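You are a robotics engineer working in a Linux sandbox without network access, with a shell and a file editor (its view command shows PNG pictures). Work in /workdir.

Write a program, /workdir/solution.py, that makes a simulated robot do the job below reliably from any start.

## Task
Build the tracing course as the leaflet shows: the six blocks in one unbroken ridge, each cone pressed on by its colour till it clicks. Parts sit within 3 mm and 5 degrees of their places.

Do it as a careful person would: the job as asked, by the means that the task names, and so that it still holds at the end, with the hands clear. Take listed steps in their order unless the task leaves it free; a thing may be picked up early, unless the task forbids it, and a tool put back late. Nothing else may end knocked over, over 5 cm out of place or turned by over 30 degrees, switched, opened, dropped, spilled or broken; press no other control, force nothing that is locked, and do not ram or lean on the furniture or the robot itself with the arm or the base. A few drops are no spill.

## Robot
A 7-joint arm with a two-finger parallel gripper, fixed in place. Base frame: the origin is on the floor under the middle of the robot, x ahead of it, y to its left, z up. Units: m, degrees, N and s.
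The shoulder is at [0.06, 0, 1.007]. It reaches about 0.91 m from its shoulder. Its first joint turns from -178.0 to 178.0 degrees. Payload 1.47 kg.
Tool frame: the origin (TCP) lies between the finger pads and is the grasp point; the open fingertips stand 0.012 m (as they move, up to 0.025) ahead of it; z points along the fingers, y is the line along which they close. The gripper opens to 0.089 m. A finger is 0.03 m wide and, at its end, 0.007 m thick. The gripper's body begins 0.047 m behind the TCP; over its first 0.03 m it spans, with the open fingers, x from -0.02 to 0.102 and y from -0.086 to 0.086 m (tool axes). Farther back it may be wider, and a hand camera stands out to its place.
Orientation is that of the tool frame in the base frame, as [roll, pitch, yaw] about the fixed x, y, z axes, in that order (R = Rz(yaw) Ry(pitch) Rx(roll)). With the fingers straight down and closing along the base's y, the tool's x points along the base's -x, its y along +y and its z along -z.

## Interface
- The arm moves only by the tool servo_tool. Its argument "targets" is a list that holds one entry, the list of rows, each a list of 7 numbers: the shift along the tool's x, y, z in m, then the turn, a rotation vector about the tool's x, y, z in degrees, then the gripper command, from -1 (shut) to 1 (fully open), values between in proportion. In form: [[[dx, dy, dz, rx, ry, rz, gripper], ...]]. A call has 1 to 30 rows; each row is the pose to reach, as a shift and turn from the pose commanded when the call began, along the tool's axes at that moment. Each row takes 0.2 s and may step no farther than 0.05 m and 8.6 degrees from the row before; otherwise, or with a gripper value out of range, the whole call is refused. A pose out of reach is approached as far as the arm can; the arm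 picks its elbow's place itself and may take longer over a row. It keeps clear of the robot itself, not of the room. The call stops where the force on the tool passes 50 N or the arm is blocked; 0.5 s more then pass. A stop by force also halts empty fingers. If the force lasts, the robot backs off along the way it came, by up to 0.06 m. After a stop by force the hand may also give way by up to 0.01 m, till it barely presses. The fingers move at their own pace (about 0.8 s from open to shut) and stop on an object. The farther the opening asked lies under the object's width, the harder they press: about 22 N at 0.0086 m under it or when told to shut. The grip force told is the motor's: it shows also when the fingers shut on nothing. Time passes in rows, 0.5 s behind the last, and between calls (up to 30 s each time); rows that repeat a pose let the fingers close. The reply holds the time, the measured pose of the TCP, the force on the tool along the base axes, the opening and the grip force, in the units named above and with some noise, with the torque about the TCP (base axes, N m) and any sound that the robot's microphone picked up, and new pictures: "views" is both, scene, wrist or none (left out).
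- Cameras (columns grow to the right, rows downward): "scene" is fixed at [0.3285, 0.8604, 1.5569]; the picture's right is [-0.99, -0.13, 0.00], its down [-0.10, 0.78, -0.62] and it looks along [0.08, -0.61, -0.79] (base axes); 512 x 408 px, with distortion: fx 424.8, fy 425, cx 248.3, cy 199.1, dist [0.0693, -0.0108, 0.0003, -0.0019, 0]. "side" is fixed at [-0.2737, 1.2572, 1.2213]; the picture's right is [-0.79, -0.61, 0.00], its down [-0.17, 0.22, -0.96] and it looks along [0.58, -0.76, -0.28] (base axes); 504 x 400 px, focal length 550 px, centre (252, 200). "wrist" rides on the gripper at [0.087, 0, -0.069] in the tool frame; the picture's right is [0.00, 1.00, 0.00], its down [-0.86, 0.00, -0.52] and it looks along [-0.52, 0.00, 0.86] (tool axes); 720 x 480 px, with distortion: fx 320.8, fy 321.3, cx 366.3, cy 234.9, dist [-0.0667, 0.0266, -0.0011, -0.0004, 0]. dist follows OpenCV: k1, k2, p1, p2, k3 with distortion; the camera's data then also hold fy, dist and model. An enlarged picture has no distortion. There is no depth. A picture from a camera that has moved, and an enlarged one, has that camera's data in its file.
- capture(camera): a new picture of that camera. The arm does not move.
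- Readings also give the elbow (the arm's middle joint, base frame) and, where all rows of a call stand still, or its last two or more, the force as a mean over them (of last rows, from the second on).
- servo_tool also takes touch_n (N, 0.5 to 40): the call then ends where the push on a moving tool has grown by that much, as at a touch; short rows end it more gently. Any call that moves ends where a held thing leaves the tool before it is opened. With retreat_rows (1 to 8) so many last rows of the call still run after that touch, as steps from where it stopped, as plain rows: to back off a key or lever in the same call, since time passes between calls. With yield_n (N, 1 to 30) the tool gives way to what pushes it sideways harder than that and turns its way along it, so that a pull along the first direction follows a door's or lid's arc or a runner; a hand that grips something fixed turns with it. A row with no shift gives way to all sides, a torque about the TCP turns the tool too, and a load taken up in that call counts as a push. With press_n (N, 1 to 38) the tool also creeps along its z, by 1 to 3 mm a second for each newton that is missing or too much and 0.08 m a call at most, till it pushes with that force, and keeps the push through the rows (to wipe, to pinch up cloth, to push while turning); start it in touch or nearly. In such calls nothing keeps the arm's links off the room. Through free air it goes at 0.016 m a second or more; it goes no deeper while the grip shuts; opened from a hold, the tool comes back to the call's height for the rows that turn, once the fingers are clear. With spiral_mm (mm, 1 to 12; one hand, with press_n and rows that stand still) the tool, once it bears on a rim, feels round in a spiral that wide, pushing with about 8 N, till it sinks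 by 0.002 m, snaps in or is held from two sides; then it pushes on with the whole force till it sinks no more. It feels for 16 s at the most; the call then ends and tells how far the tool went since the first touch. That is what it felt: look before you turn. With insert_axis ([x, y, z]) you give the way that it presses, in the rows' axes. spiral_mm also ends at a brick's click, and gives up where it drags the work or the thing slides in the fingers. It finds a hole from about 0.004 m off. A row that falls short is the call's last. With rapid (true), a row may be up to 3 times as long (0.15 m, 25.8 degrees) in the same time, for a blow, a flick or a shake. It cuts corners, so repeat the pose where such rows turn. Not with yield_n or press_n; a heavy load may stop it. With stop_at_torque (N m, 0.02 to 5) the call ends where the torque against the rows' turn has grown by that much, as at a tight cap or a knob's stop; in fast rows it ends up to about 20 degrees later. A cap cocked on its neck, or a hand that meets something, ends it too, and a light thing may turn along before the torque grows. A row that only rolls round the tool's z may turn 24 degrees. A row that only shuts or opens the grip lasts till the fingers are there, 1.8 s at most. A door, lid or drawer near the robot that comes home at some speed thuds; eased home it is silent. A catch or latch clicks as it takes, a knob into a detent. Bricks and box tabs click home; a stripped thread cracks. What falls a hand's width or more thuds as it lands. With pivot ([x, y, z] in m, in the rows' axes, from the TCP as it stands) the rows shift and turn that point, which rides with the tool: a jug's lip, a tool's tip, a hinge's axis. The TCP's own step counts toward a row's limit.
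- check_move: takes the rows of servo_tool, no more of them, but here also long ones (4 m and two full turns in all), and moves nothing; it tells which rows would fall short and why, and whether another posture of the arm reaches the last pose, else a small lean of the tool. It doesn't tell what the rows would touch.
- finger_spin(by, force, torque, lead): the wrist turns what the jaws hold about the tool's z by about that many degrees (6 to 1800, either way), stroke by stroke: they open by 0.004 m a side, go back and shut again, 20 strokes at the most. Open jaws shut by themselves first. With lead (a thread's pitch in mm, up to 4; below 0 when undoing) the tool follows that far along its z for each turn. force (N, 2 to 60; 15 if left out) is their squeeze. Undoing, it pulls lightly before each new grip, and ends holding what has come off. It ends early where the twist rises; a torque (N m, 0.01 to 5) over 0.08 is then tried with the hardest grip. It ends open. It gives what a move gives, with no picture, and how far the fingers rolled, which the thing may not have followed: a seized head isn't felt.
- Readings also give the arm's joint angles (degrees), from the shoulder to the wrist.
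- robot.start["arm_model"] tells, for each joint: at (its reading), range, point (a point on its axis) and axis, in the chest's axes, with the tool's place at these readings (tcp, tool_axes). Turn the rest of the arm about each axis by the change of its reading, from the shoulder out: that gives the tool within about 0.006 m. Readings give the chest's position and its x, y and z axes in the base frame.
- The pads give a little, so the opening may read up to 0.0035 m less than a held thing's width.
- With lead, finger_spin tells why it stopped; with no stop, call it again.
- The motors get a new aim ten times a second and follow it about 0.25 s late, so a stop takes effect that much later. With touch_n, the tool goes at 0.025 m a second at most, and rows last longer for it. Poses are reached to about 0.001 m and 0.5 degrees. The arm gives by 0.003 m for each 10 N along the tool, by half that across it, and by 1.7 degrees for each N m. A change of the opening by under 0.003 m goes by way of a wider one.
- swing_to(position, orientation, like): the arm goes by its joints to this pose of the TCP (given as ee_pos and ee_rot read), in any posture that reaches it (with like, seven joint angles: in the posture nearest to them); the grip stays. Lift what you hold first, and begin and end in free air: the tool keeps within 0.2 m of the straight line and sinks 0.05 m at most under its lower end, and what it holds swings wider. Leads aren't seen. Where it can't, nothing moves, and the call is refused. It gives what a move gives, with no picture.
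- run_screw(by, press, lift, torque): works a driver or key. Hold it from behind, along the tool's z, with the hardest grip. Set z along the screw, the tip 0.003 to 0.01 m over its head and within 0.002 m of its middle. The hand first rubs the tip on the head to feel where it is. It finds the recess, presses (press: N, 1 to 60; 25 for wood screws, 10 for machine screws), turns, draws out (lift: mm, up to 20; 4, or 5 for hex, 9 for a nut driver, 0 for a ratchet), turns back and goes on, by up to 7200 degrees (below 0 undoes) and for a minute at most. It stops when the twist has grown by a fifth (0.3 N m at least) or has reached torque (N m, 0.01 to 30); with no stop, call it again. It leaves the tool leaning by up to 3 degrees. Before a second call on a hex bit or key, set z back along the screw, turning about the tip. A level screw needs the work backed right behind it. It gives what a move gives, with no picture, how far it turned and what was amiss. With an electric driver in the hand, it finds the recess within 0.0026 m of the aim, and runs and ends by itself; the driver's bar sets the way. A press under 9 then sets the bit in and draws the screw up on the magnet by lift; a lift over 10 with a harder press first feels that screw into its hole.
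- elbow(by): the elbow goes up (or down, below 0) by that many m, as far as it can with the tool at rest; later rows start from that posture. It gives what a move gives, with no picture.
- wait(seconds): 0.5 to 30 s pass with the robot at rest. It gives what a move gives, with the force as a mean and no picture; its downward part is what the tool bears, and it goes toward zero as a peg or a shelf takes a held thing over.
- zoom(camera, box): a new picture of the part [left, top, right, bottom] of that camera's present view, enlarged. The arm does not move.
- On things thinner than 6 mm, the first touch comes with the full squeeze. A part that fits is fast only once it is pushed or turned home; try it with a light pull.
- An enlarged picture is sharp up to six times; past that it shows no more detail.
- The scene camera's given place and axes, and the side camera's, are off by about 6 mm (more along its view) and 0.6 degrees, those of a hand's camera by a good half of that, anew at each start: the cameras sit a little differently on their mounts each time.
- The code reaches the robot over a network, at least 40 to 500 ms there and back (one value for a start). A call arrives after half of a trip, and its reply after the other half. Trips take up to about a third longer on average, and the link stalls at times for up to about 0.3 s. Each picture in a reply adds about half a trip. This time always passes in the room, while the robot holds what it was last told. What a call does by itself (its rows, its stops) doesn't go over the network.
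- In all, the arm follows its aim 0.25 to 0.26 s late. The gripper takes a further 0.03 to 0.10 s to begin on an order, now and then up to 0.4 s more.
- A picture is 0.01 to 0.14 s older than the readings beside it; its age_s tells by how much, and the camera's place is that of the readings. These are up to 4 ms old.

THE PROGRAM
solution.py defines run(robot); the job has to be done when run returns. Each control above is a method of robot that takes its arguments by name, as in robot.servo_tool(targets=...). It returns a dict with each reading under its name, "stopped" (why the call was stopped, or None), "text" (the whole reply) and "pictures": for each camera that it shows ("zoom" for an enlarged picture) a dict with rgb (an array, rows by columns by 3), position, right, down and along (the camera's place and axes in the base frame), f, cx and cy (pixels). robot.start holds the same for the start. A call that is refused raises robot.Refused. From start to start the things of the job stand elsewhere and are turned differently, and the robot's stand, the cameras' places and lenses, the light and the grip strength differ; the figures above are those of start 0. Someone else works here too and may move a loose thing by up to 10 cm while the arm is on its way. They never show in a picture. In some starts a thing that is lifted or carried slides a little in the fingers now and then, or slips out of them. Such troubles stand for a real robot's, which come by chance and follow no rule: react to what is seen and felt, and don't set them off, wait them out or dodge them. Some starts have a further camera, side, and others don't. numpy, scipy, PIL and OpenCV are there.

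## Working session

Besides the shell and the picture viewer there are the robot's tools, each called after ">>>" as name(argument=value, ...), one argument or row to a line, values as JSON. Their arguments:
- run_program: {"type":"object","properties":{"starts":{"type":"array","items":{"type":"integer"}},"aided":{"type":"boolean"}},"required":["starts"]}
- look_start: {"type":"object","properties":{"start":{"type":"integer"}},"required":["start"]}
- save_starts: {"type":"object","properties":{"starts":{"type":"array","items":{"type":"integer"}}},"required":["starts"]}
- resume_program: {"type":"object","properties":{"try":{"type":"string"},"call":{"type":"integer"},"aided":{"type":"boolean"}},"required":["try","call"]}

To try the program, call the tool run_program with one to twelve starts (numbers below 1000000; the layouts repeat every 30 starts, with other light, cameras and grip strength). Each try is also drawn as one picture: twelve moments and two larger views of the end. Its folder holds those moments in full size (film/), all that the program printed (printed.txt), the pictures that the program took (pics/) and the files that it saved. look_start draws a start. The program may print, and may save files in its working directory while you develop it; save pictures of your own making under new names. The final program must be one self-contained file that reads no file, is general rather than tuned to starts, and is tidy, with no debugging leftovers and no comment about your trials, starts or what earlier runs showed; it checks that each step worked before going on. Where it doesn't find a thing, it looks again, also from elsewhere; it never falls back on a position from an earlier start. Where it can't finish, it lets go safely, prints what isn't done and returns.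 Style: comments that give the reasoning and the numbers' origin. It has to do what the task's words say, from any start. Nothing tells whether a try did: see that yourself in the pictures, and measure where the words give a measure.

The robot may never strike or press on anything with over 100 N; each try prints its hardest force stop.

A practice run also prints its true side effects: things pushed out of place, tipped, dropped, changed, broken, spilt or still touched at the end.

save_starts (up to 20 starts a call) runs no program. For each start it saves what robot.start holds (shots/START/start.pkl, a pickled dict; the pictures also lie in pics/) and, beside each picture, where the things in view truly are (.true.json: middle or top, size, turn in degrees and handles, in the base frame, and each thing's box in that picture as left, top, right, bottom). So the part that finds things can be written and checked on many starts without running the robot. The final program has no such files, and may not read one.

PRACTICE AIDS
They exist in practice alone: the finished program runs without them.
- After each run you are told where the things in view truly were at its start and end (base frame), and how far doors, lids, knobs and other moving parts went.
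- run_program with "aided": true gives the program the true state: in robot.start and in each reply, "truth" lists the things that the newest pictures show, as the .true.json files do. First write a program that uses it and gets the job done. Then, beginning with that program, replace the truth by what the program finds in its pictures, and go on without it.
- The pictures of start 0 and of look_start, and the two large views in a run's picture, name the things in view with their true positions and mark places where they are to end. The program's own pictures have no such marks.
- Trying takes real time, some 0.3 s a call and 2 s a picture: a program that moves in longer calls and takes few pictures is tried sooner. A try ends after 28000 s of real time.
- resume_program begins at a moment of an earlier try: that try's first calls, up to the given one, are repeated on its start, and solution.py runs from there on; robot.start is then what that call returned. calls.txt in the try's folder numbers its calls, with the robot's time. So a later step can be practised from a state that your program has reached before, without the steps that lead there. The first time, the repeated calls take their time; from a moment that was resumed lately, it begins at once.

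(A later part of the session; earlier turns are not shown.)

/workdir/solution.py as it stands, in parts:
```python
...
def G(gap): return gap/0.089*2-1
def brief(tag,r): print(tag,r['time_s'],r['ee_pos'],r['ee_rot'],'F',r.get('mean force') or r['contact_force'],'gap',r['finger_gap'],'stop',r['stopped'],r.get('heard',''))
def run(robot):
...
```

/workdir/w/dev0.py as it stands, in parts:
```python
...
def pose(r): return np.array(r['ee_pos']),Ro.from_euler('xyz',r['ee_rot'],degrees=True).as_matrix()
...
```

View /workdir/w/m.png

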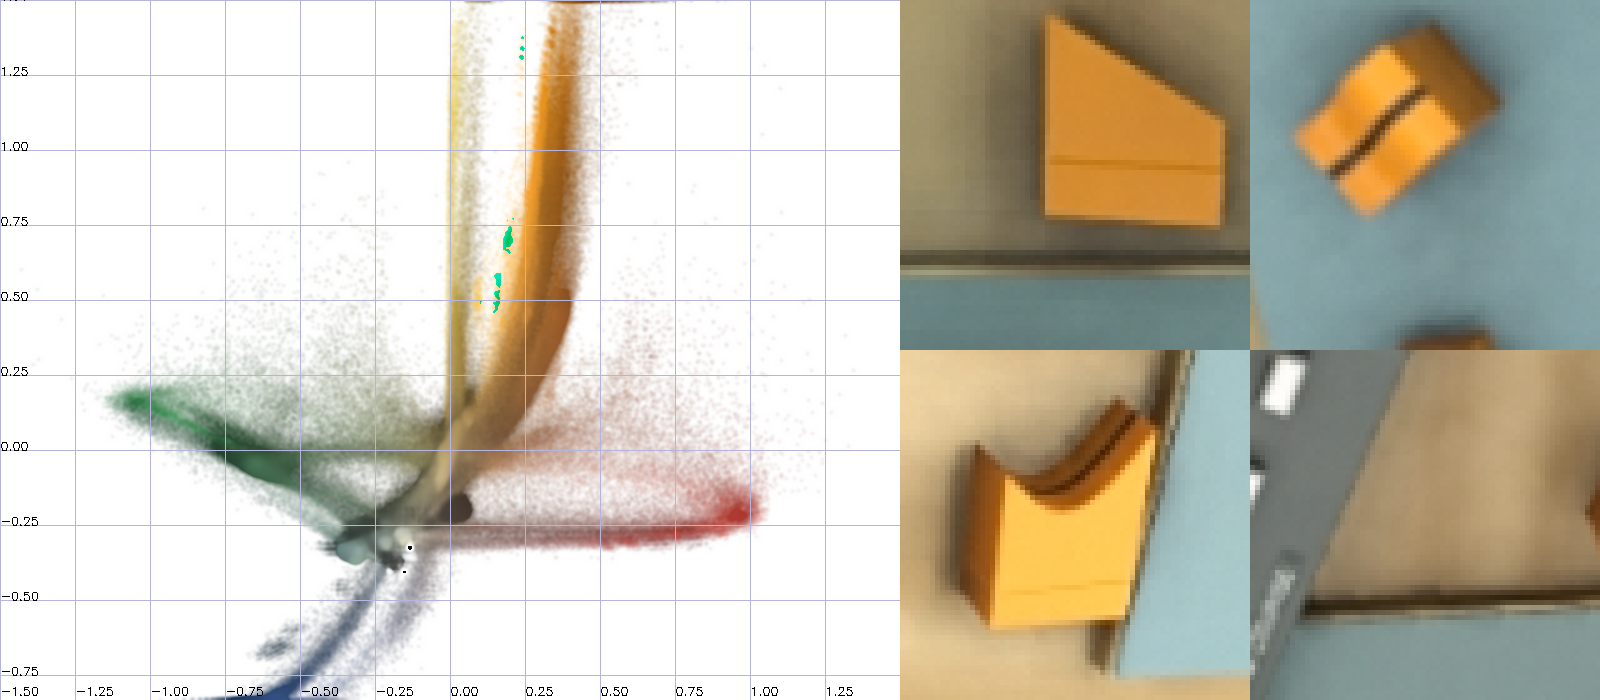

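```bash
mkdir -p /workdir/src; cd /workdir; cat > src/a_head.py <<'EOF'
"""Build the tracing course: six blocks in the leaflet's order, then the two cones.

The hand camera surveys the bench and known shapes are fitted to its pictures; the
same fit calibrates the camera's mount. Every part is then taken with a grasp that a
collision and reach search allows, stood upright first if need be, measured in the
fingers, and pressed onto its tenon or pin. Lengths are in m, angles in degrees.
"""
import itertools

import cv2
import numpy as np
from scipy import ndimage
from scipy.optimize import linear_sum_assignment
from scipy.spatial import ConvexHull
from scipy.spatial.transform import Rotation

MM = 0.001
X, Y, Z = np.eye(3)


class Trouble(Exception):
    """A step did not work; the caller looks again and tries anew."""


# ---------------------------------------------------------------- rigid motions

def frame(R=np.eye(3), p=(0, 0, 0)):
    """4x4 pose(s) from rotation(s) and position(s)."""
    R, p = np.asarray(R, float), np.asarray(p, float)
    T = np.zeros(np.broadcast_shapes(R.shape[:-2], p.shape[:-1]) + (4, 4))
    T[..., :3, :3], T[..., :3, 3], T[..., 3, 3] = R, p, 1
    return T


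def rot(vector):
    """Rotation matrix (or matrices) of rotation vector(s) in degrees."""
    vector = np.asarray(vector, float)
    R = Rotation.from_rotvec(vector.reshape(-1, 3), degrees=True).as_matrix()
    return R.reshape(vector.shape[:-1] + (3, 3))


def rotvec(R):
    """Rotation vector(s) in degrees of rotation matrix (or matrices)."""
    vector = Rotation.from_matrix(R.reshape(-1, 3, 3)).as_rotvec(degrees=True)
    return vector.reshape(R.shape[:-2] + (3,))


def inv(T):
    return np.linalg.inv(T)


def apply(T, points):
    """Points (n, 3) moved by pose(s) T."""
    return points @ np.swapaxes(T[..., :3, :3], -1, -2) + T[..., None, :3, 3]


def shifted(T, shift):
    return frame(T[..., :3, :3], T[..., :3, 3] + shift)


def nudged(T, step):
    """T shifted by step[:3] and turned about its own origin by step[3:] (radians)."""
    return frame(rot(np.degrees(step[..., 3:])) @ T[..., :3, :3], T[..., :3, 3] + step[..., :3])


def norm(v):
    return np.linalg.norm(v, axis=-1)


def unit(v):
    return v / np.maximum(norm(v), 1e-12)[..., None]


def angle(a, b):
    return np.degrees(np.arccos(np.clip(np.sum(unit(a) * unit(b), -1), -1, 1)))


def swing(a, b):
    """The smallest rotation that takes direction a to direction b."""
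    return rot(unit(np.cross(a, b)) * np.asarray(angle(a, b))[..., None])


def flat(x, y, z, yaw):
    return frame(rot(np.multiply.outer(yaw, Z)), np.stack(np.broadcast_arrays(x, y, z), -1))


def grid(*axes):
    return np.stack(np.meshgrid(*axes, indexing='ij'), -1).reshape(-1, len(axes))

EOF
cat > w/armtest.py <<'EOF'
import sys; sys.path.insert(0,'/workdir/src')
from a_head import *
import pickle
s=pickle.load(open('shots/0/start.pkl','rb')); m=s['arm_model']
pts=np.array(m['point']); ax=np.array(m['axis']); at=np.array(m['at'])
def chain(q):
    T=np.eye(4); P=[]
    for i in range(7):
        P.append(apply(T,pts[i:i+1])[0]); R=rot(ax[i]*(q[i]-at[i])); T=T@frame(R,pts[i]-R@pts[i])
    return np.array(P),T@frame(np.array(m['tool_axes']).T,m['tcp'])
for q4 in (-3,0,5,10,15,20,25,30,40,60,90,150,170,181):
    P,T=chain([0,0,0,q4,0,70,0]); print(q4,round(float(norm(P[5]-P[1])),4))
P,T=chain([0,0,0,110,0,70,0]); print(P.round(3),T.round(3))
for i in range(30):
    s2=pickle.load(open(f'shots/{i}/start.pkl','rb')); P,T=chain(s2['arm_model']['at']); print(i,(T[:3,3]+[0,0,1.007]-s2['ee_pos']).round(4),(P[3]+[0,0,1.007]-s2['elbow']).round(3), s2['arm_model']['range']==m['range'], s2['arm_model']['point'][0]) if i<8 else 0
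EOF
python3 w/armtest.py
```

```text
-3 0.6324
0 0.636
5 0.641
10 0.6447
15 0.6473
20 0.6486
25 0.6487
30 0.6476
40 0.6417
60 0.6154
90 0.5416
150 0.293
170 0.1908
181 0.1341
[[ 0.06   0.     0.   ]
 [ 0.06   0.     0.   ]
 [ 0.06   0.     0.293]
 [ 0.112 -0.     0.293]
 [ 0.461 -0.     0.249]
 [ 0.461 -0.     0.249]
 [ 0.537  0.     0.152]] [[ 1.    -0.     0.     0.537]
 [-0.    -1.     0.     0.   ]
 [ 0.    -0.    -1.     0.002]
 [ 0.     0.     0.     1.   ]]
0 [ 0.     -0.0001 -0.0001] [-0.002  0.001 -0.002] True [0.06, 0.0, 0.0]
1 [-0.0001 -0.0003 -0.0002] [0.    0.002 0.001] True [0.06, 0.0, 0.0]
2 [-0.0001 -0.0002 -0.    ] [-0.    -0.001 -0.001] True [0.06, 0.0, 0.0]
3 [-0.0001  0.0002 -0.    ] [ 0.003  0.003 -0.003] True [0.06, 0.0, 0.0]
4 [ 0.0001  0.0002 -0.0001] [ 0.002  0.    -0.001] True [0.06, 0.0, 0.0]
5 [0.0001 0.     0.0002] [-0.001 -0.001 -0.   ] True [0.06, 0.0, 0.0]
6 [0.0001 0.0002 0.    ] [ 0.003 -0.002  0.005] True [0.06, 0.0, 0.0]
7 [-0.     -0.0001  0.0001] [ 0.002 -0.003  0.001] True [0.06, 0.0, 0.0]
```

```bash
cd /workdir; cat > src/b_shapes.py <<'EOF'

# ---------------------------------------------------------------- shapes

# Mixes of white-balanced R, G, B that are high on a thing and low on what is
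# beside it, so that its outline is the steepest fall of that mix.
ORANGE, GREEN, RED = (1, 0, -1.6), (-1.3, 1.15, 0), (1, -1.3, 0)
BLUE, PAPER, BRIGHT = (-1, 0, 1), (-0.3, 0, 1), (0.33, 0.34, 0.33)
ANY = (0, 0, 0)                 # any change of colour counts


class Shape:
    """A rigid thing as the cameras and the hand meet it.

    edges: rows of point, tangent, outward direction, a normal that must face the
    camera, a normal that must face away, and the colour mix of that edge.
    pieces: convex parts, as corner lists and as planes, for hiding and drawing.
    skin: points all over the surface, for collision checks.
    """

    def __init__(self, mix=ANY, pitch=2.5 * MM):
        self.mix, self.pitch = mix, pitch
        self.edges, self.skin = np.zeros((0, 6, 3)), np.zeros((0, 3))
        self.pieces, self.planes = [], []

    def edge(self, a, b, out, facing, away, mix=None):
        count = max(1, round(norm(b - a) / self.pitch))
        rows = np.empty((count, 6, 3))
        rows[:, 0] = a + np.outer((np.arange(count) + 0.5) / count, b - a)
        rows[:, 1:] = unit(b - a), out, facing, away, self.mix if mix is None else mix
        self.edges = np.concatenate([self.edges, rows])

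    def outline(self, rings):
        """Silhouette edges of the solid whose cross-sections are these polygons."""
        rings = np.asarray(rings, float)
        levels, k = rings.shape[:2]
        points = rings.reshape(-1, 3)
        faces = [list(range(k))[::-1], list(range(k * (levels - 1), k * levels))]
        for i, j in itertools.product(range(levels - 1), range(k)):
            faces.append([i * k + j, i * k + (j + 1) % k,
                          (i + 1) * k + (j + 1) % k, (i + 1) * k + j])
        areas = [np.cross(points[f], np.roll(points[f], -1, 0)).sum(0) for f in faces]
        sense = np.sign(sum(a @ points[f[0]] for a, f in zip(areas, faces)))
        normal = {pair: sense * unit(a) for a, f in zip(areas, faces)
                  for pair in zip(f, f[1:] + f[:1])}
        for (i, j), n in normal.items():
            m = normal[j, i]
            if sense * np.cross(n, m) @ (points[j] - points[i]) > 0:      # convex edge
                self.edge(points[i], points[j], n + m, n, m)

    def marking(self, corners, mix):
        """Edges of a flat polygon that faces up and stands out in this mix."""
        for a, b in zip(corners, np.roll(corners, -1, 0)):
            self.edge(a, b, (a + b) / 2 - corners.mean(0), Z, -Z, mix)

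    def piece(self, corners):
        corners = np.asarray(corners, float).reshape(-1, 3)
        self.pieces.append(corners)
        self.planes.append(np.unique(ConvexHull(corners).equations.round(6), axis=0))

    def cover(self, pitch):
        """Fill in the skin: the corners and a net of points on every piece's faces."""
        points = []
        for corners in self.pieces:
            for a, b, c in corners[ConvexHull(corners).simplices]:
                n = int(max(norm(b - a), norm(c - a), norm(c - b)) / pitch * 1.5) + 2
                uv = grid(*[np.linspace(0, 1, n)] * 2)
                points.append(a + uv[uv.sum(1) < 1.001] @ [b - a, c - a])
        self.corners = np.concatenate(self.pieces)
        self.corners = self.corners[ConvexHull(self.corners).vertices]
        points = np.concatenate(points)
        keep = np.unique(np.round(points / pitch), axis=0, return_index=True)[1]
        self.skin = np.concatenate([self.corners, points[keep]])


def rectangle(length, width, z=0.0, x=0.0, y=0.0):
    signs = np.array([[-1, -1, 0], [1, -1, 0], [1, 1, 0], [-1, 1, 0]])
    return signs * [length / 2, width / 2, 0] + [x, y, z]


def circle(radius, z=0.0, x=0.0, count=20):
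    a = np.arange(count) * 2 * np.pi / count
    return np.c_[x + radius * np.cos(a), radius * np.sin(a), np.full(count, z)]


# All sizes below were measured on enlarged pictures of the kit. A part's frame has
# its origin in the middle of its underside and its x along the row, green to red.
BLOCK_LENGTH, BLOCK_WIDTH, LINE_WIDTH = 34 * MM, 22 * MM, 3 * MM
CONE_RADIUS, CONE_SHOULDER, CONE_HEIGHT = 9.4 * MM, 30 * MM, 44 * MM
TENON_X, PIN_X = (np.arange(6) - 2.5) * 35 * MM, 124 * MM
TENON_HEIGHT, PIN_HEIGHT = 8.5 * MM, 10 * MM
BASE_LENGTH, BASE_WIDTH, BASE_THICK, BASE_FEET = 276 * MM, 64 * MM, 10 * MM, 2 * MM
BOARD_LENGTH, BOARD_WIDTH, BOARD_THICK = 330 * MM, 310 * MM, 12 * MM
LEAFLET_WIDTH, LEAFLET_LEAN, LEAFLET_HEIGHT = 420 * MM, 139 * MM, 263 * MM


class Part(Shape):
    """A block or cone, with its seat in the base's frame."""

    def __init__(self, name, colour, mix, seat_x):
        super().__init__(mix)
        self.name, self.colour = name, colour
        self.seat = frame(p=seat_x * X)
        self.is_cone = colour != 'orange'


def make_block(name, seat_x, u, heights):
    """A block whose ridge has these heights (mm) at the shares u of its length."""
    part = Part(name + ' block', 'orange', ORANGE, seat_x)
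    ridge = np.c_[(np.array(u) - 0.5) * BLOCK_LENGTH, np.zeros(len(u)), np.array(heights) * MM]
    side = Y * BLOCK_WIDTH / 2
    part.profile = np.concatenate([ridge, ridge[[-1, 0]] * [1, 1, 0]])
    part.outline([part.profile - side, part.profile + side])
    part.line = []                  # points and normals of the black line on the ridge
    for a, b in zip(ridge, ridge[1:]):
        n = unit(np.cross(b - a, Y))
        for y in (Y * LINE_WIDTH / 2, -Y * LINE_WIDTH / 2):
            part.edge(a + y, b + y, -y, n, -n)
        count = max(1, round(norm(b - a) / (3 * MM)))
        part.line += [(a + (b - a) * (i + 0.5) / count, n) for i in range(count)]
    part.line = np.array(part.line)
    slopes = np.diff(ridge[:, 2]) / np.diff(ridge[:, 0])
    cuts = [0, *(np.flatnonzero(np.diff(slopes) > 1e-6) + 1), len(u) - 1]      # at dents
    for i, j in zip(cuts, cuts[1:]):
        face = np.concatenate([ridge[i:j + 1], ridge[[i, j]] * [1, 1, 0]])
        part.piece([face - side, face + side])
    part.cover(4 * MM)
    inner = grid(np.arange(-16, 17, 2) * MM, [0], np.arange(1, 60, 2) * MM)
    inner = inner[inner[:, 2] < np.interp(inner[:, 0], ridge[:, 0], ridge[:, 2])]
    part.centre = inner.mean(0)
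    # Where two pads can meet it: closing axis, width, and the area (in 2 mm cells)
    # that both opposite faces share.
    ends = grid([0], np.arange(-10, 11, 2) * MM, np.arange(1, min(heights[0], heights[-1]), 2) * MM)
    part.holds = [(Y, BLOCK_WIDTH, inner), (X, BLOCK_LENGTH, ends)]
    part.spins = np.eye(4)[None]
    return part


def make_cone(colour, mix, seat_x):
    part = Part(colour + ' cone', colour, mix, seat_x)
    rings = [circle(CONE_RADIUS), circle(CONE_RADIUS, CONE_SHOULDER), circle(0.8 * MM, CONE_HEIGHT)]
    part.outline(rings)
    part.piece(rings)
    part.cover(4 * MM)
    part.centre = Z * 18 * MM
    part.line = np.zeros((0, 2, 3))
    part.holds = [(Y, 2 * CONE_RADIUS, grid([0], [0], np.arange(1, 30, 2) * MM))]
    part.spins = flat(0, 0, 0, np.arange(0, 360, 15.0))     # turns that change nothing
    return part


def make_parts():
    """The parts in the leaflet's order. Neighbours' ends are of equal height."""
    u = np.linspace(0, 1, 13)
    bulge, ripple = np.sin(np.pi * u), np.sin(2 * np.pi * u)
    ridges = [('ramp', [0, 1], [18, 34]),
              ('arch', u, 34 - 8 * u + 14.5 * bulge),
              ('step', [0, 0.42, 0.58, 1], [26, 26, 50, 50]),
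              ('hollow', u, 50 - 8 * u - 15.5 * bulge),
              ('peak', [0, 0.34, 1], [42, 58, 30]),
              ('wave', u, 30 - 8 * u + 5.5 * ripple)]
    blocks = [make_block(name, x, shares, heights)
              for x, (name, shares, heights) in zip(TENON_X, ridges)]
    return blocks + [make_cone('green', GREEN, -PIN_X), make_cone('red', RED, PIN_X)]


def make_base():
    """Origin in the middle of the plate's top; the colour patches lie toward -y."""
    base = Shape(pitch=3 * MM)
    top = rectangle(BASE_LENGTH, BASE_WIDTH)
    base.piece([top, top - Z * BASE_THICK])
    for a, b in zip(top, np.roll(top, -1, 0)):
        out = unit(np.cross(b - a, Z))
        base.edge(a, b, out, Z, out)
        # A near edge counts only where the side below it shows broadly enough not
        # to blur with it.
        base.edge(a, b, out, Z, 0.5 * Z - out)
    for x in TENON_X:
        shoulder = rectangle(18 * MM, 10 * MM, 7 * MM, x)
        base.piece([shoulder, shoulder * [1, 1, 0], rectangle(15 * MM, 7 * MM, TENON_HEIGHT, x)])
        base.marking(shoulder, BRIGHT)
    base.pitch = 1.5 * MM           # the patches are the crispest edges: weigh them more
    for x, mix in ((-PIN_X, GREEN), (PIN_X, RED)):
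        base.piece([circle(4 * MM, z, x, 8) for z in (0, PIN_HEIGHT)])
        base.marking(rectangle(22 * MM, 14 * MM, 0, x, -22 * MM), mix)
    base.cover(4 * MM)
    return base


def make_board():
    board = Shape(BLUE, 8 * MM)
    top = rectangle(BOARD_LENGTH, BOARD_WIDTH)
    board.piece([top, top - Z * BOARD_THICK])
    board.marking(top, BLUE)
    board.cover(6 * MM)
    return board


def make_leaflet():
    """Origin in the middle of the sheet's lower edge; it leans back toward +y."""
    leaflet = Shape(PAPER, 8 * MM)
    left, right = X * -LEAFLET_WIDTH / 2 + Z * 2 * MM, X * LEAFLET_WIDTH / 2 + Z * 2 * MM
    up = np.array([0, LEAFLET_LEAN, LEAFLET_HEIGHT])
    front = unit(np.cross(X, up))
    leaflet.edge(left, right, -up, front, -front)
    for corner in (left, right):    # higher up, the sides show against the white wall
        leaflet.edge(corner, corner + 0.4 * up, corner, front, -front)
    sheet = np.array([left, right, right + up, left + up])
    leaflet.piece([sheet, sheet + Y * 3 * MM])
    leaflet.cover(8 * MM)
    return leaflet


# The hand in the tool frame, measured on side views of it.
FULL_GAP, PAD_WIDTH, PAD_LENGTH = 89 * MM, 30 * MM, 41 * MM


def finger_tip(gap):
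    """How far the tips stand ahead of the TCP: they ride on links 55 mm long."""
    return np.sqrt(54.7 ** 2 - (gap / MM / 2 - 9.5) ** 2) * MM - 29.7 * MM


def hand_boxes(shut, wide):
    """Boxes (n, low/high, xyz) round the hand as its gap goes from shut to wide.

    The first FINGER_BOXES are the pads and their backings.
    """
    a, b = shut / 2 / MM, wide / 2 / MM
    back, tip = finger_tip(wide) / MM, finger_tip(shut) / MM
    finger = [[(-15, a, back - 41), (15, b + 7, tip)],
              [(-8.5, a + 6, back - 45), (8.5, b + 13, tip - 9)],
              [(-15, a + 1, -55), (15, b + 18, tip - 42)],          # knuckle
              [(-9, a + 10, back - 68), (9, b + 32, tip - 52)],     # outer link
              [(-7, a + 25, -95), (7, b + 51, tip - 66)]]
    boxes = []
    for (x0, y0, z0), (x1, y1, z1) in finger:
        boxes += [[(x0, y0, z0), (x1, y1, z1)], [(x0, -y1, z0), (x1, -y0, z1)]]
    boxes += [[(-28, -52, -90), (28, 52, -47)],                     # body
              [(-39, -54, -200), (39, 54, -90)],
              [(-56, -18, -124), (-30, 18, -82)],                   # box on its back
              [(30, -8, -134), (90, 8, -92)],                       # camera stalk
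              [(74, -18, -106), (112, 18, -68)]]                    # camera
    return np.array(boxes) * MM


FINGER_BOXES = 4


def box_corners(boxes):
    return np.array([grid(*box.T) for box in boxes])


def make_hand(gap):
    """The fingers and the body's front, as far as they hide things from the camera."""
    hand = Shape()
    for corners in box_corners(hand_boxes(gap, gap)[:-4]):
        hand.piece(corners)
    return hand

EOF
cat > src/d_arm.py <<'EOF'

# ---------------------------------------------------------------- the arm

ROW_SHIFT, ROW_TURN, CALL_ROWS = 0.04, 8.0, 30      # a little under the rows' limits


class Arm:
    """Kinematics from the robot's own model, and moves in base coordinates."""

    def __init__(self, robot):
        self.robot = robot
        model = robot.start['arm_model']
        chest = frame(np.transpose(robot.start['chest axes']), robot.start['chest position'])
        self.rest = np.array(model['at'])
        self.points = apply(chest, np.array(model['point']))
        self.axes = unit(np.array(model['axis']) @ chest[:3, :3].T)
        self.tcp = chest @ frame(np.transpose(model['tool_axes']), model['tcp'])
        self.low, self.high = np.transpose(model['range']) + [[4], [-4]]
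        self.low[3] = 38            # the elbow is straight at 23: keep 6 mm of reach in hand
        self.shoulder = self.points[0]
        self.grip = 1.0
        self.read(robot.start)

    def read(self, reply):
        R = Rotation.from_euler('xyz', reply['ee_rot'], degrees=True).as_matrix()
        self.pose = frame(R, reply['ee_pos'])
        self.joints = np.array(reply['joint angles'], float)
        self.gap = reply['finger_gap']
        self.force = np.array(reply.get('mean force', reply['contact_force']))
        self.stopped, self.heard = reply['stopped'], reply.get('heard', '')

    def chain(self, joints):
        """For postures (n, 7): each joint's place and axis, and the tool's pose."""
        turns = rot(self.axes * (joints - self.rest)[..., None])
        links = frame(turns, self.points - np.einsum('njab,jb->nja', turns, self.points))
        for i in range(1, 7):
            links[:, i] = links[:, i - 1] @ links[:, i]
        R = links[..., :3, :3]
        return (np.einsum('njab,jb->nja', R, self.points) + links[..., :3, 3],
                np.einsum('njab,jb->nja', R, self.axes), links[:, 6] @ self.tcp)

    def solve(self, poses, joints=None, steps=30):
        """Postures that reach the poses (n, 4, 4), and whether they do.

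        Without postures to start from, it takes the usual one: the arm in the
        upright plane through the wrist, and the last joint wherever it falls.
        """
        free = joints is None
        if free:
            out = poses[:, :3, 3] - 0.2 * poses[:, :3, 2] - self.shoulder
            joints = np.tile([0.0, 20, 0, 100, 0, 55, 0], (len(poses), 1))
            joints[:, 0] = np.degrees(np.arctan2(out[:, 1], out[:, 0]))
            tool = self.chain(joints)[2][:, :3, :3]
            rest = np.swapaxes(swing(tool[..., 2], poses[:, :3, 2]) @ tool, 1, 2) @ poses[:, :3, :3]
            joints[:, 6] = np.degrees(np.arctan2(rest[:, 1, 0], rest[:, 0, 0]))
        weight = np.array([1, 1, 1, 0.3, 0.3, 0.3])             # 1 rad counts as 0.3 m
        for step in range(steps + 1):
            points, axes, tool = self.chain(joints)
            turn = rotvec(poses[:, :3, :3] @ np.swapaxes(tool[:, :3, :3], 1, 2))
            error = np.c_[poses[:, :3, 3] - tool[:, :3, 3], np.radians(turn)] * weight
            if step == steps:
                return joints, norm(error) < 1.5 * MM
            J = np.concatenate([np.cross(axes, tool[:, None, :3, 3] - points), axes], 2) * weight
            # The spare freedom keeps the elbow up and the forearm unrolled; a joint
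            # at its end leaves the work to the others.
            wish = np.radians(joints) * [0, 0, -0.2, 0, -0.05, 0, 0] * (step < steps - 4)
            push = np.einsum('njk,nk->nj', J, error)
            J[((joints <= self.low) & (push < 0)) | ((joints >= self.high) & (push > 0))] = 0
            rest = error - np.einsum('njk,nj->nk', J, wish)
            gram = np.swapaxes(J, 1, 2) @ J + 2e-4 * np.eye(6)
            change = np.degrees(wish + (J @ np.linalg.solve(gram, rest[..., None]))[..., 0])
            joints = joints + change / np.maximum(1, abs(change).max(1, keepdims=True) / 20)
            if free and step < steps // 2:
                joints[:, 6] = (joints[:, 6] + 180) % 360 - 180
            joints = np.clip(joints, self.low, self.high)

    def follow(self, path, joints):
        """Postures along a path of near poses, or None if the arm cannot follow it."""
        postures = []
        for pose in path:
            found, reached = self.solve(pose[None], joints[None], steps=6)
            if not reached[0] or abs(found[0] - joints).max() > 40:
                return None
            joints = found[0]
            postures.append(joints)
        return np.array(postures)

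    def rows(self, path):
        steps = inv(self.pose) @ np.asarray(path)
        return np.c_[steps[:, :3, 3], rotvec(steps[:, :3, :3]), np.full(len(steps), self.grip)]

    def can_follow(self, path):
        """The robot's own verdict on reach and on clashes with itself."""
        picks = np.unique(np.linspace(0, len(path) - 1, 24).round().astype(int))
        reply = self.robot.check_move(targets=[self.rows(np.asarray(path)[picks]).tolist()])
        return 'would fall short' not in reply

    def call(self, rows, **options):
        self.read(self.robot.servo_tool(targets=[np.asarray(rows).tolist()], **options))

    def run(self, path, **options):
        """Go through near poses and settle; ends early, with .stopped set, at a stop.

        Rows count from the commanded pose, which in free air is the measured one.
        """
        path = [*path, path[-1]]
        while path:
            rows = self.rows(path[:CALL_ROWS])
            turned = norm(rows[:, 3:6]) > 170           # a rotation vector wraps at 180
            count = np.argmax(turned) if turned.any() else len(rows)
            self.call(rows[:count], **options)
            path = [] if self.stopped else path[count:]

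    def move(self, pose, shift=ROW_SHIFT, **options):
        self.run(line(self.pose, pose, shift), **options)

    def stay(self, rows=1, **options):
        """Rows that stand still: unlike a move, they add no error to the pose."""
        self.call([[0, 0, 0, 0, 0, 0, self.grip]] * rows, **options)

    def set_gap(self, gap):
        """Ask for this opening from the next call on."""
        self.grip = float(np.clip(2 * gap / FULL_GAP - 1, -1, 1))

    def swing_to(self, pose, joints):
        angles = Rotation.from_matrix(pose[:3, :3]).as_euler('xyz', degrees=True)
        try:
            self.read(self.robot.swing_to(position=pose[:3, 3].tolist(),
                                          orientation=angles.tolist(), like=joints.tolist()))
        except self.robot.Refused as refusal:
            raise Trouble(f'the arm cannot swing there ({refusal})') from None


def line(a, b, shift=ROW_SHIFT, laps=0):
    """Poses from a (left out) to b, a row apart; laps adds full turns about the tool's z."""
    lean = swing(a[:3, 2], b[:3, 2])
    rest = (lean @ a[:3, :3]).T @ b[:3, :3]
    roll = np.degrees(np.arctan2(rest[1, 0], rest[0, 0])) + 360 * laps
    lean, way = rotvec(lean), b[:3, 3] - a[:3, 3]
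    count = int(max(norm(way) / shift, np.hypot(norm(lean), roll) / ROW_TURN)) + 1
    s = np.arange(1, count + 1)[:, None] / count
    return frame(rot(s * lean) @ a[:3, :3] @ rot(s * roll * Z), a[:3, 3] + s * way)

EOF
cat > w/armtest.py <<'EOF'
import pickle,time
exec(open('/workdir/src/a_head.py').read()+open('/workdir/src/b_shapes.py').read()+open('/workdir/src/d_arm.py').read())
t=time.time(); P=make_parts(); B=make_base(); Bo=make_board(); L=make_leaflet(); print(time.time()-t)
for p in P+[B,Bo,L]: print(getattr(p,'name',''),len(p.edges),len(p.pieces),len(p.skin),len(p.corners),getattr(p,'centre',None))
class R: start=pickle.load(open('shots/0/start.pkl','rb'))
A=Arm(R)
np.set_printoptions(suppress=True,precision=1,linewidth=150)
for tilt in ([0,0,0],[0,-45,0],[0,45,0],[45,0,0],[0,-60,0]):
    rs=np.arange(0.15,0.95,0.1)
    T=frame(rot(tilt)@rot([180,0,0]),np.c_[rs+0.06,0*rs,0*rs+0.78]); t=time.time(); q,ok=A.solve(T); print(tilt,time.time()-t)
    for r,a,b in zip(rs,q,ok): print('  ',round(r,2),a,b)
EOF
python3 w/armtest.py
```

```text
0.40596818923950195
ramp block 302 1 306 8 [0.00170136 0.         0.01339819]
arch block 530 1 418 30 [-0.00065465  0.          0.01988889]
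step block 398 2 432 10 [0.00265015 0.         0.02065944]
hollow block 390 12 680 8 [-0.00069935  0.          0.01840523]
peak block 394 1 447 10 [-0.00111735  0.          0.02368367]
wave block 398 6 379 14 [-0.00200905  0.          0.01367873]
green cone 880 1 235 60 [0.    0.    0.018]
red cone 880 1 235 60 [0.    0.    0.018]
 656 9 2744 18 None
 160 1 6266 8 None
 82 1 3031 8 None
[0, 0, 0] 0.033377885818481445
   0.15 [  53.1 -112.   -84.8  177.   -82.9  114.7   51.2] False
   0.25 [ -0.  -18.9  -0.  173.1  -0.   25.8   0. ] True
   0.35 [ -0.    0.1  -0.  153.7  -0.   26.2   0. ] True
   0.45 [ -0.   15.1  -0.  133.   -0.   31.9   0. ] True
   0.55 [ -0.   29.8  -0.  109.4   0.   40.8  -0. ] True
   0.65 [-0.  47.5 -0.  78.7  0.  53.8 -0. ] True
   0.75 [-0.  80.3 -0.1 38.   0.1 80.7 -0. ] False
   0.85 [-0.  80.1 -0.1 38.   0.1 72.  -0. ] False
[0, -45, 0] 0.014610528945922852
   0.15 [  -3.3  -32.3    4.1  177.  -171.    -2.4  171. ] False
   0.25 [ 65.8  74.3 -55.1 177.  -17.  -91.   62.6] False
   0.35 [ -0.   25.9   0.  175.7   0.  -66.5  -0. ] True
   0.45 [ -0.   25.6  -0.  159.4  -0.  -49.9   0. ] True
   0.55 [ -0.   31.5  -0.  140.6  -0.  -37.1   0. ] True
   0.65 [ -0.   40.6  -0.  119.2  -0.  -24.8   0. ] True
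   0.75 [ -0.  53.  -0.  93.  -0. -11.   0.] True
   0.85 [-0.  74.7 -0.  50.3  0.  10.   0. ] True
[0, 45, 0] 0.01635575294494629
   0.15 [ -0.    3.4  -0.  154.5  -0.   67.1  -0. ] True
   0.25 [ -0.   17.4  -0.  133.8   0.   73.8  -0. ] True
   0.35 [ -0.   31.5  -0.  110.3   0.   83.2  -0. ] True
   0.45 [-0.  48.6 -0.  80.   0.  96.4 -0. ] True
   0.55 [ -0.   81.8  -0.   38.    0.  124.2  -0. ] False
   0.65 [ -0.   70.   -0.1  38.    0.1 104.9  -0. ] False
   0.75 [-3.  69.   8.8 38.  -7.4 95.2  2.4] False
   0.85 [-2.7 68.1  8.  38.  -6.6 87.4  1.7] False
[45, 0, 0] 0.013384580612182617
   0.15 [-42.2 -11.5  -1.5 172.5  36.2  59.2 -73.9] True
   0.25 [-30.    1.9   0.8 157.6  47.2  57.2 -68.7] True
   0.35 [-25.2  14.1   3.2 140.6  49.8  57.7 -61.8] True
   0.45 [-23.1  26.5   5.6 121.5  48.   59.6 -53.2] True
   0.55 [-21.5  40.4   7.6  98.6  43.7  63.5 -43.2] True
   0.65 [-18.9  59.    8.6  66.2  38.2  72.1 -31.3] True
   0.75 [-19.   87.   40.   38.    2.7  84.7 -12.3] False
   0.85 [-25.4  78.6  43.3  38.    1.3  64.9 -11.2] False
[0, -60, 0] 0.017388582229614258
   0.15 [171.   33.6 -15.7 177.  -15.2  38.6 171. ] False
   0.25 [ 93.4 103.4 -15.1 177.   47.9 -91.  101.2] False
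   0.35 [  7.8  43.4  -6.3 170.9   0.5 -91.    5.4] False
   0.45 [  0.   42.8  -0.  156.4   0.  -79.2   0. ] True
   0.55 [ -0.   43.4  -0.  139.7   0.  -63.2   0. ] True
   0.65 [ -0.   49.2  -0.  119.7   0.  -48.9   0. ] True
   0.75 [ -0.   59.2  -0.   94.8   0.  -34.1   0. ] True
   0.85 [ -0.   77.5  -0.   56.4   0.  -13.9   0. ] True
```

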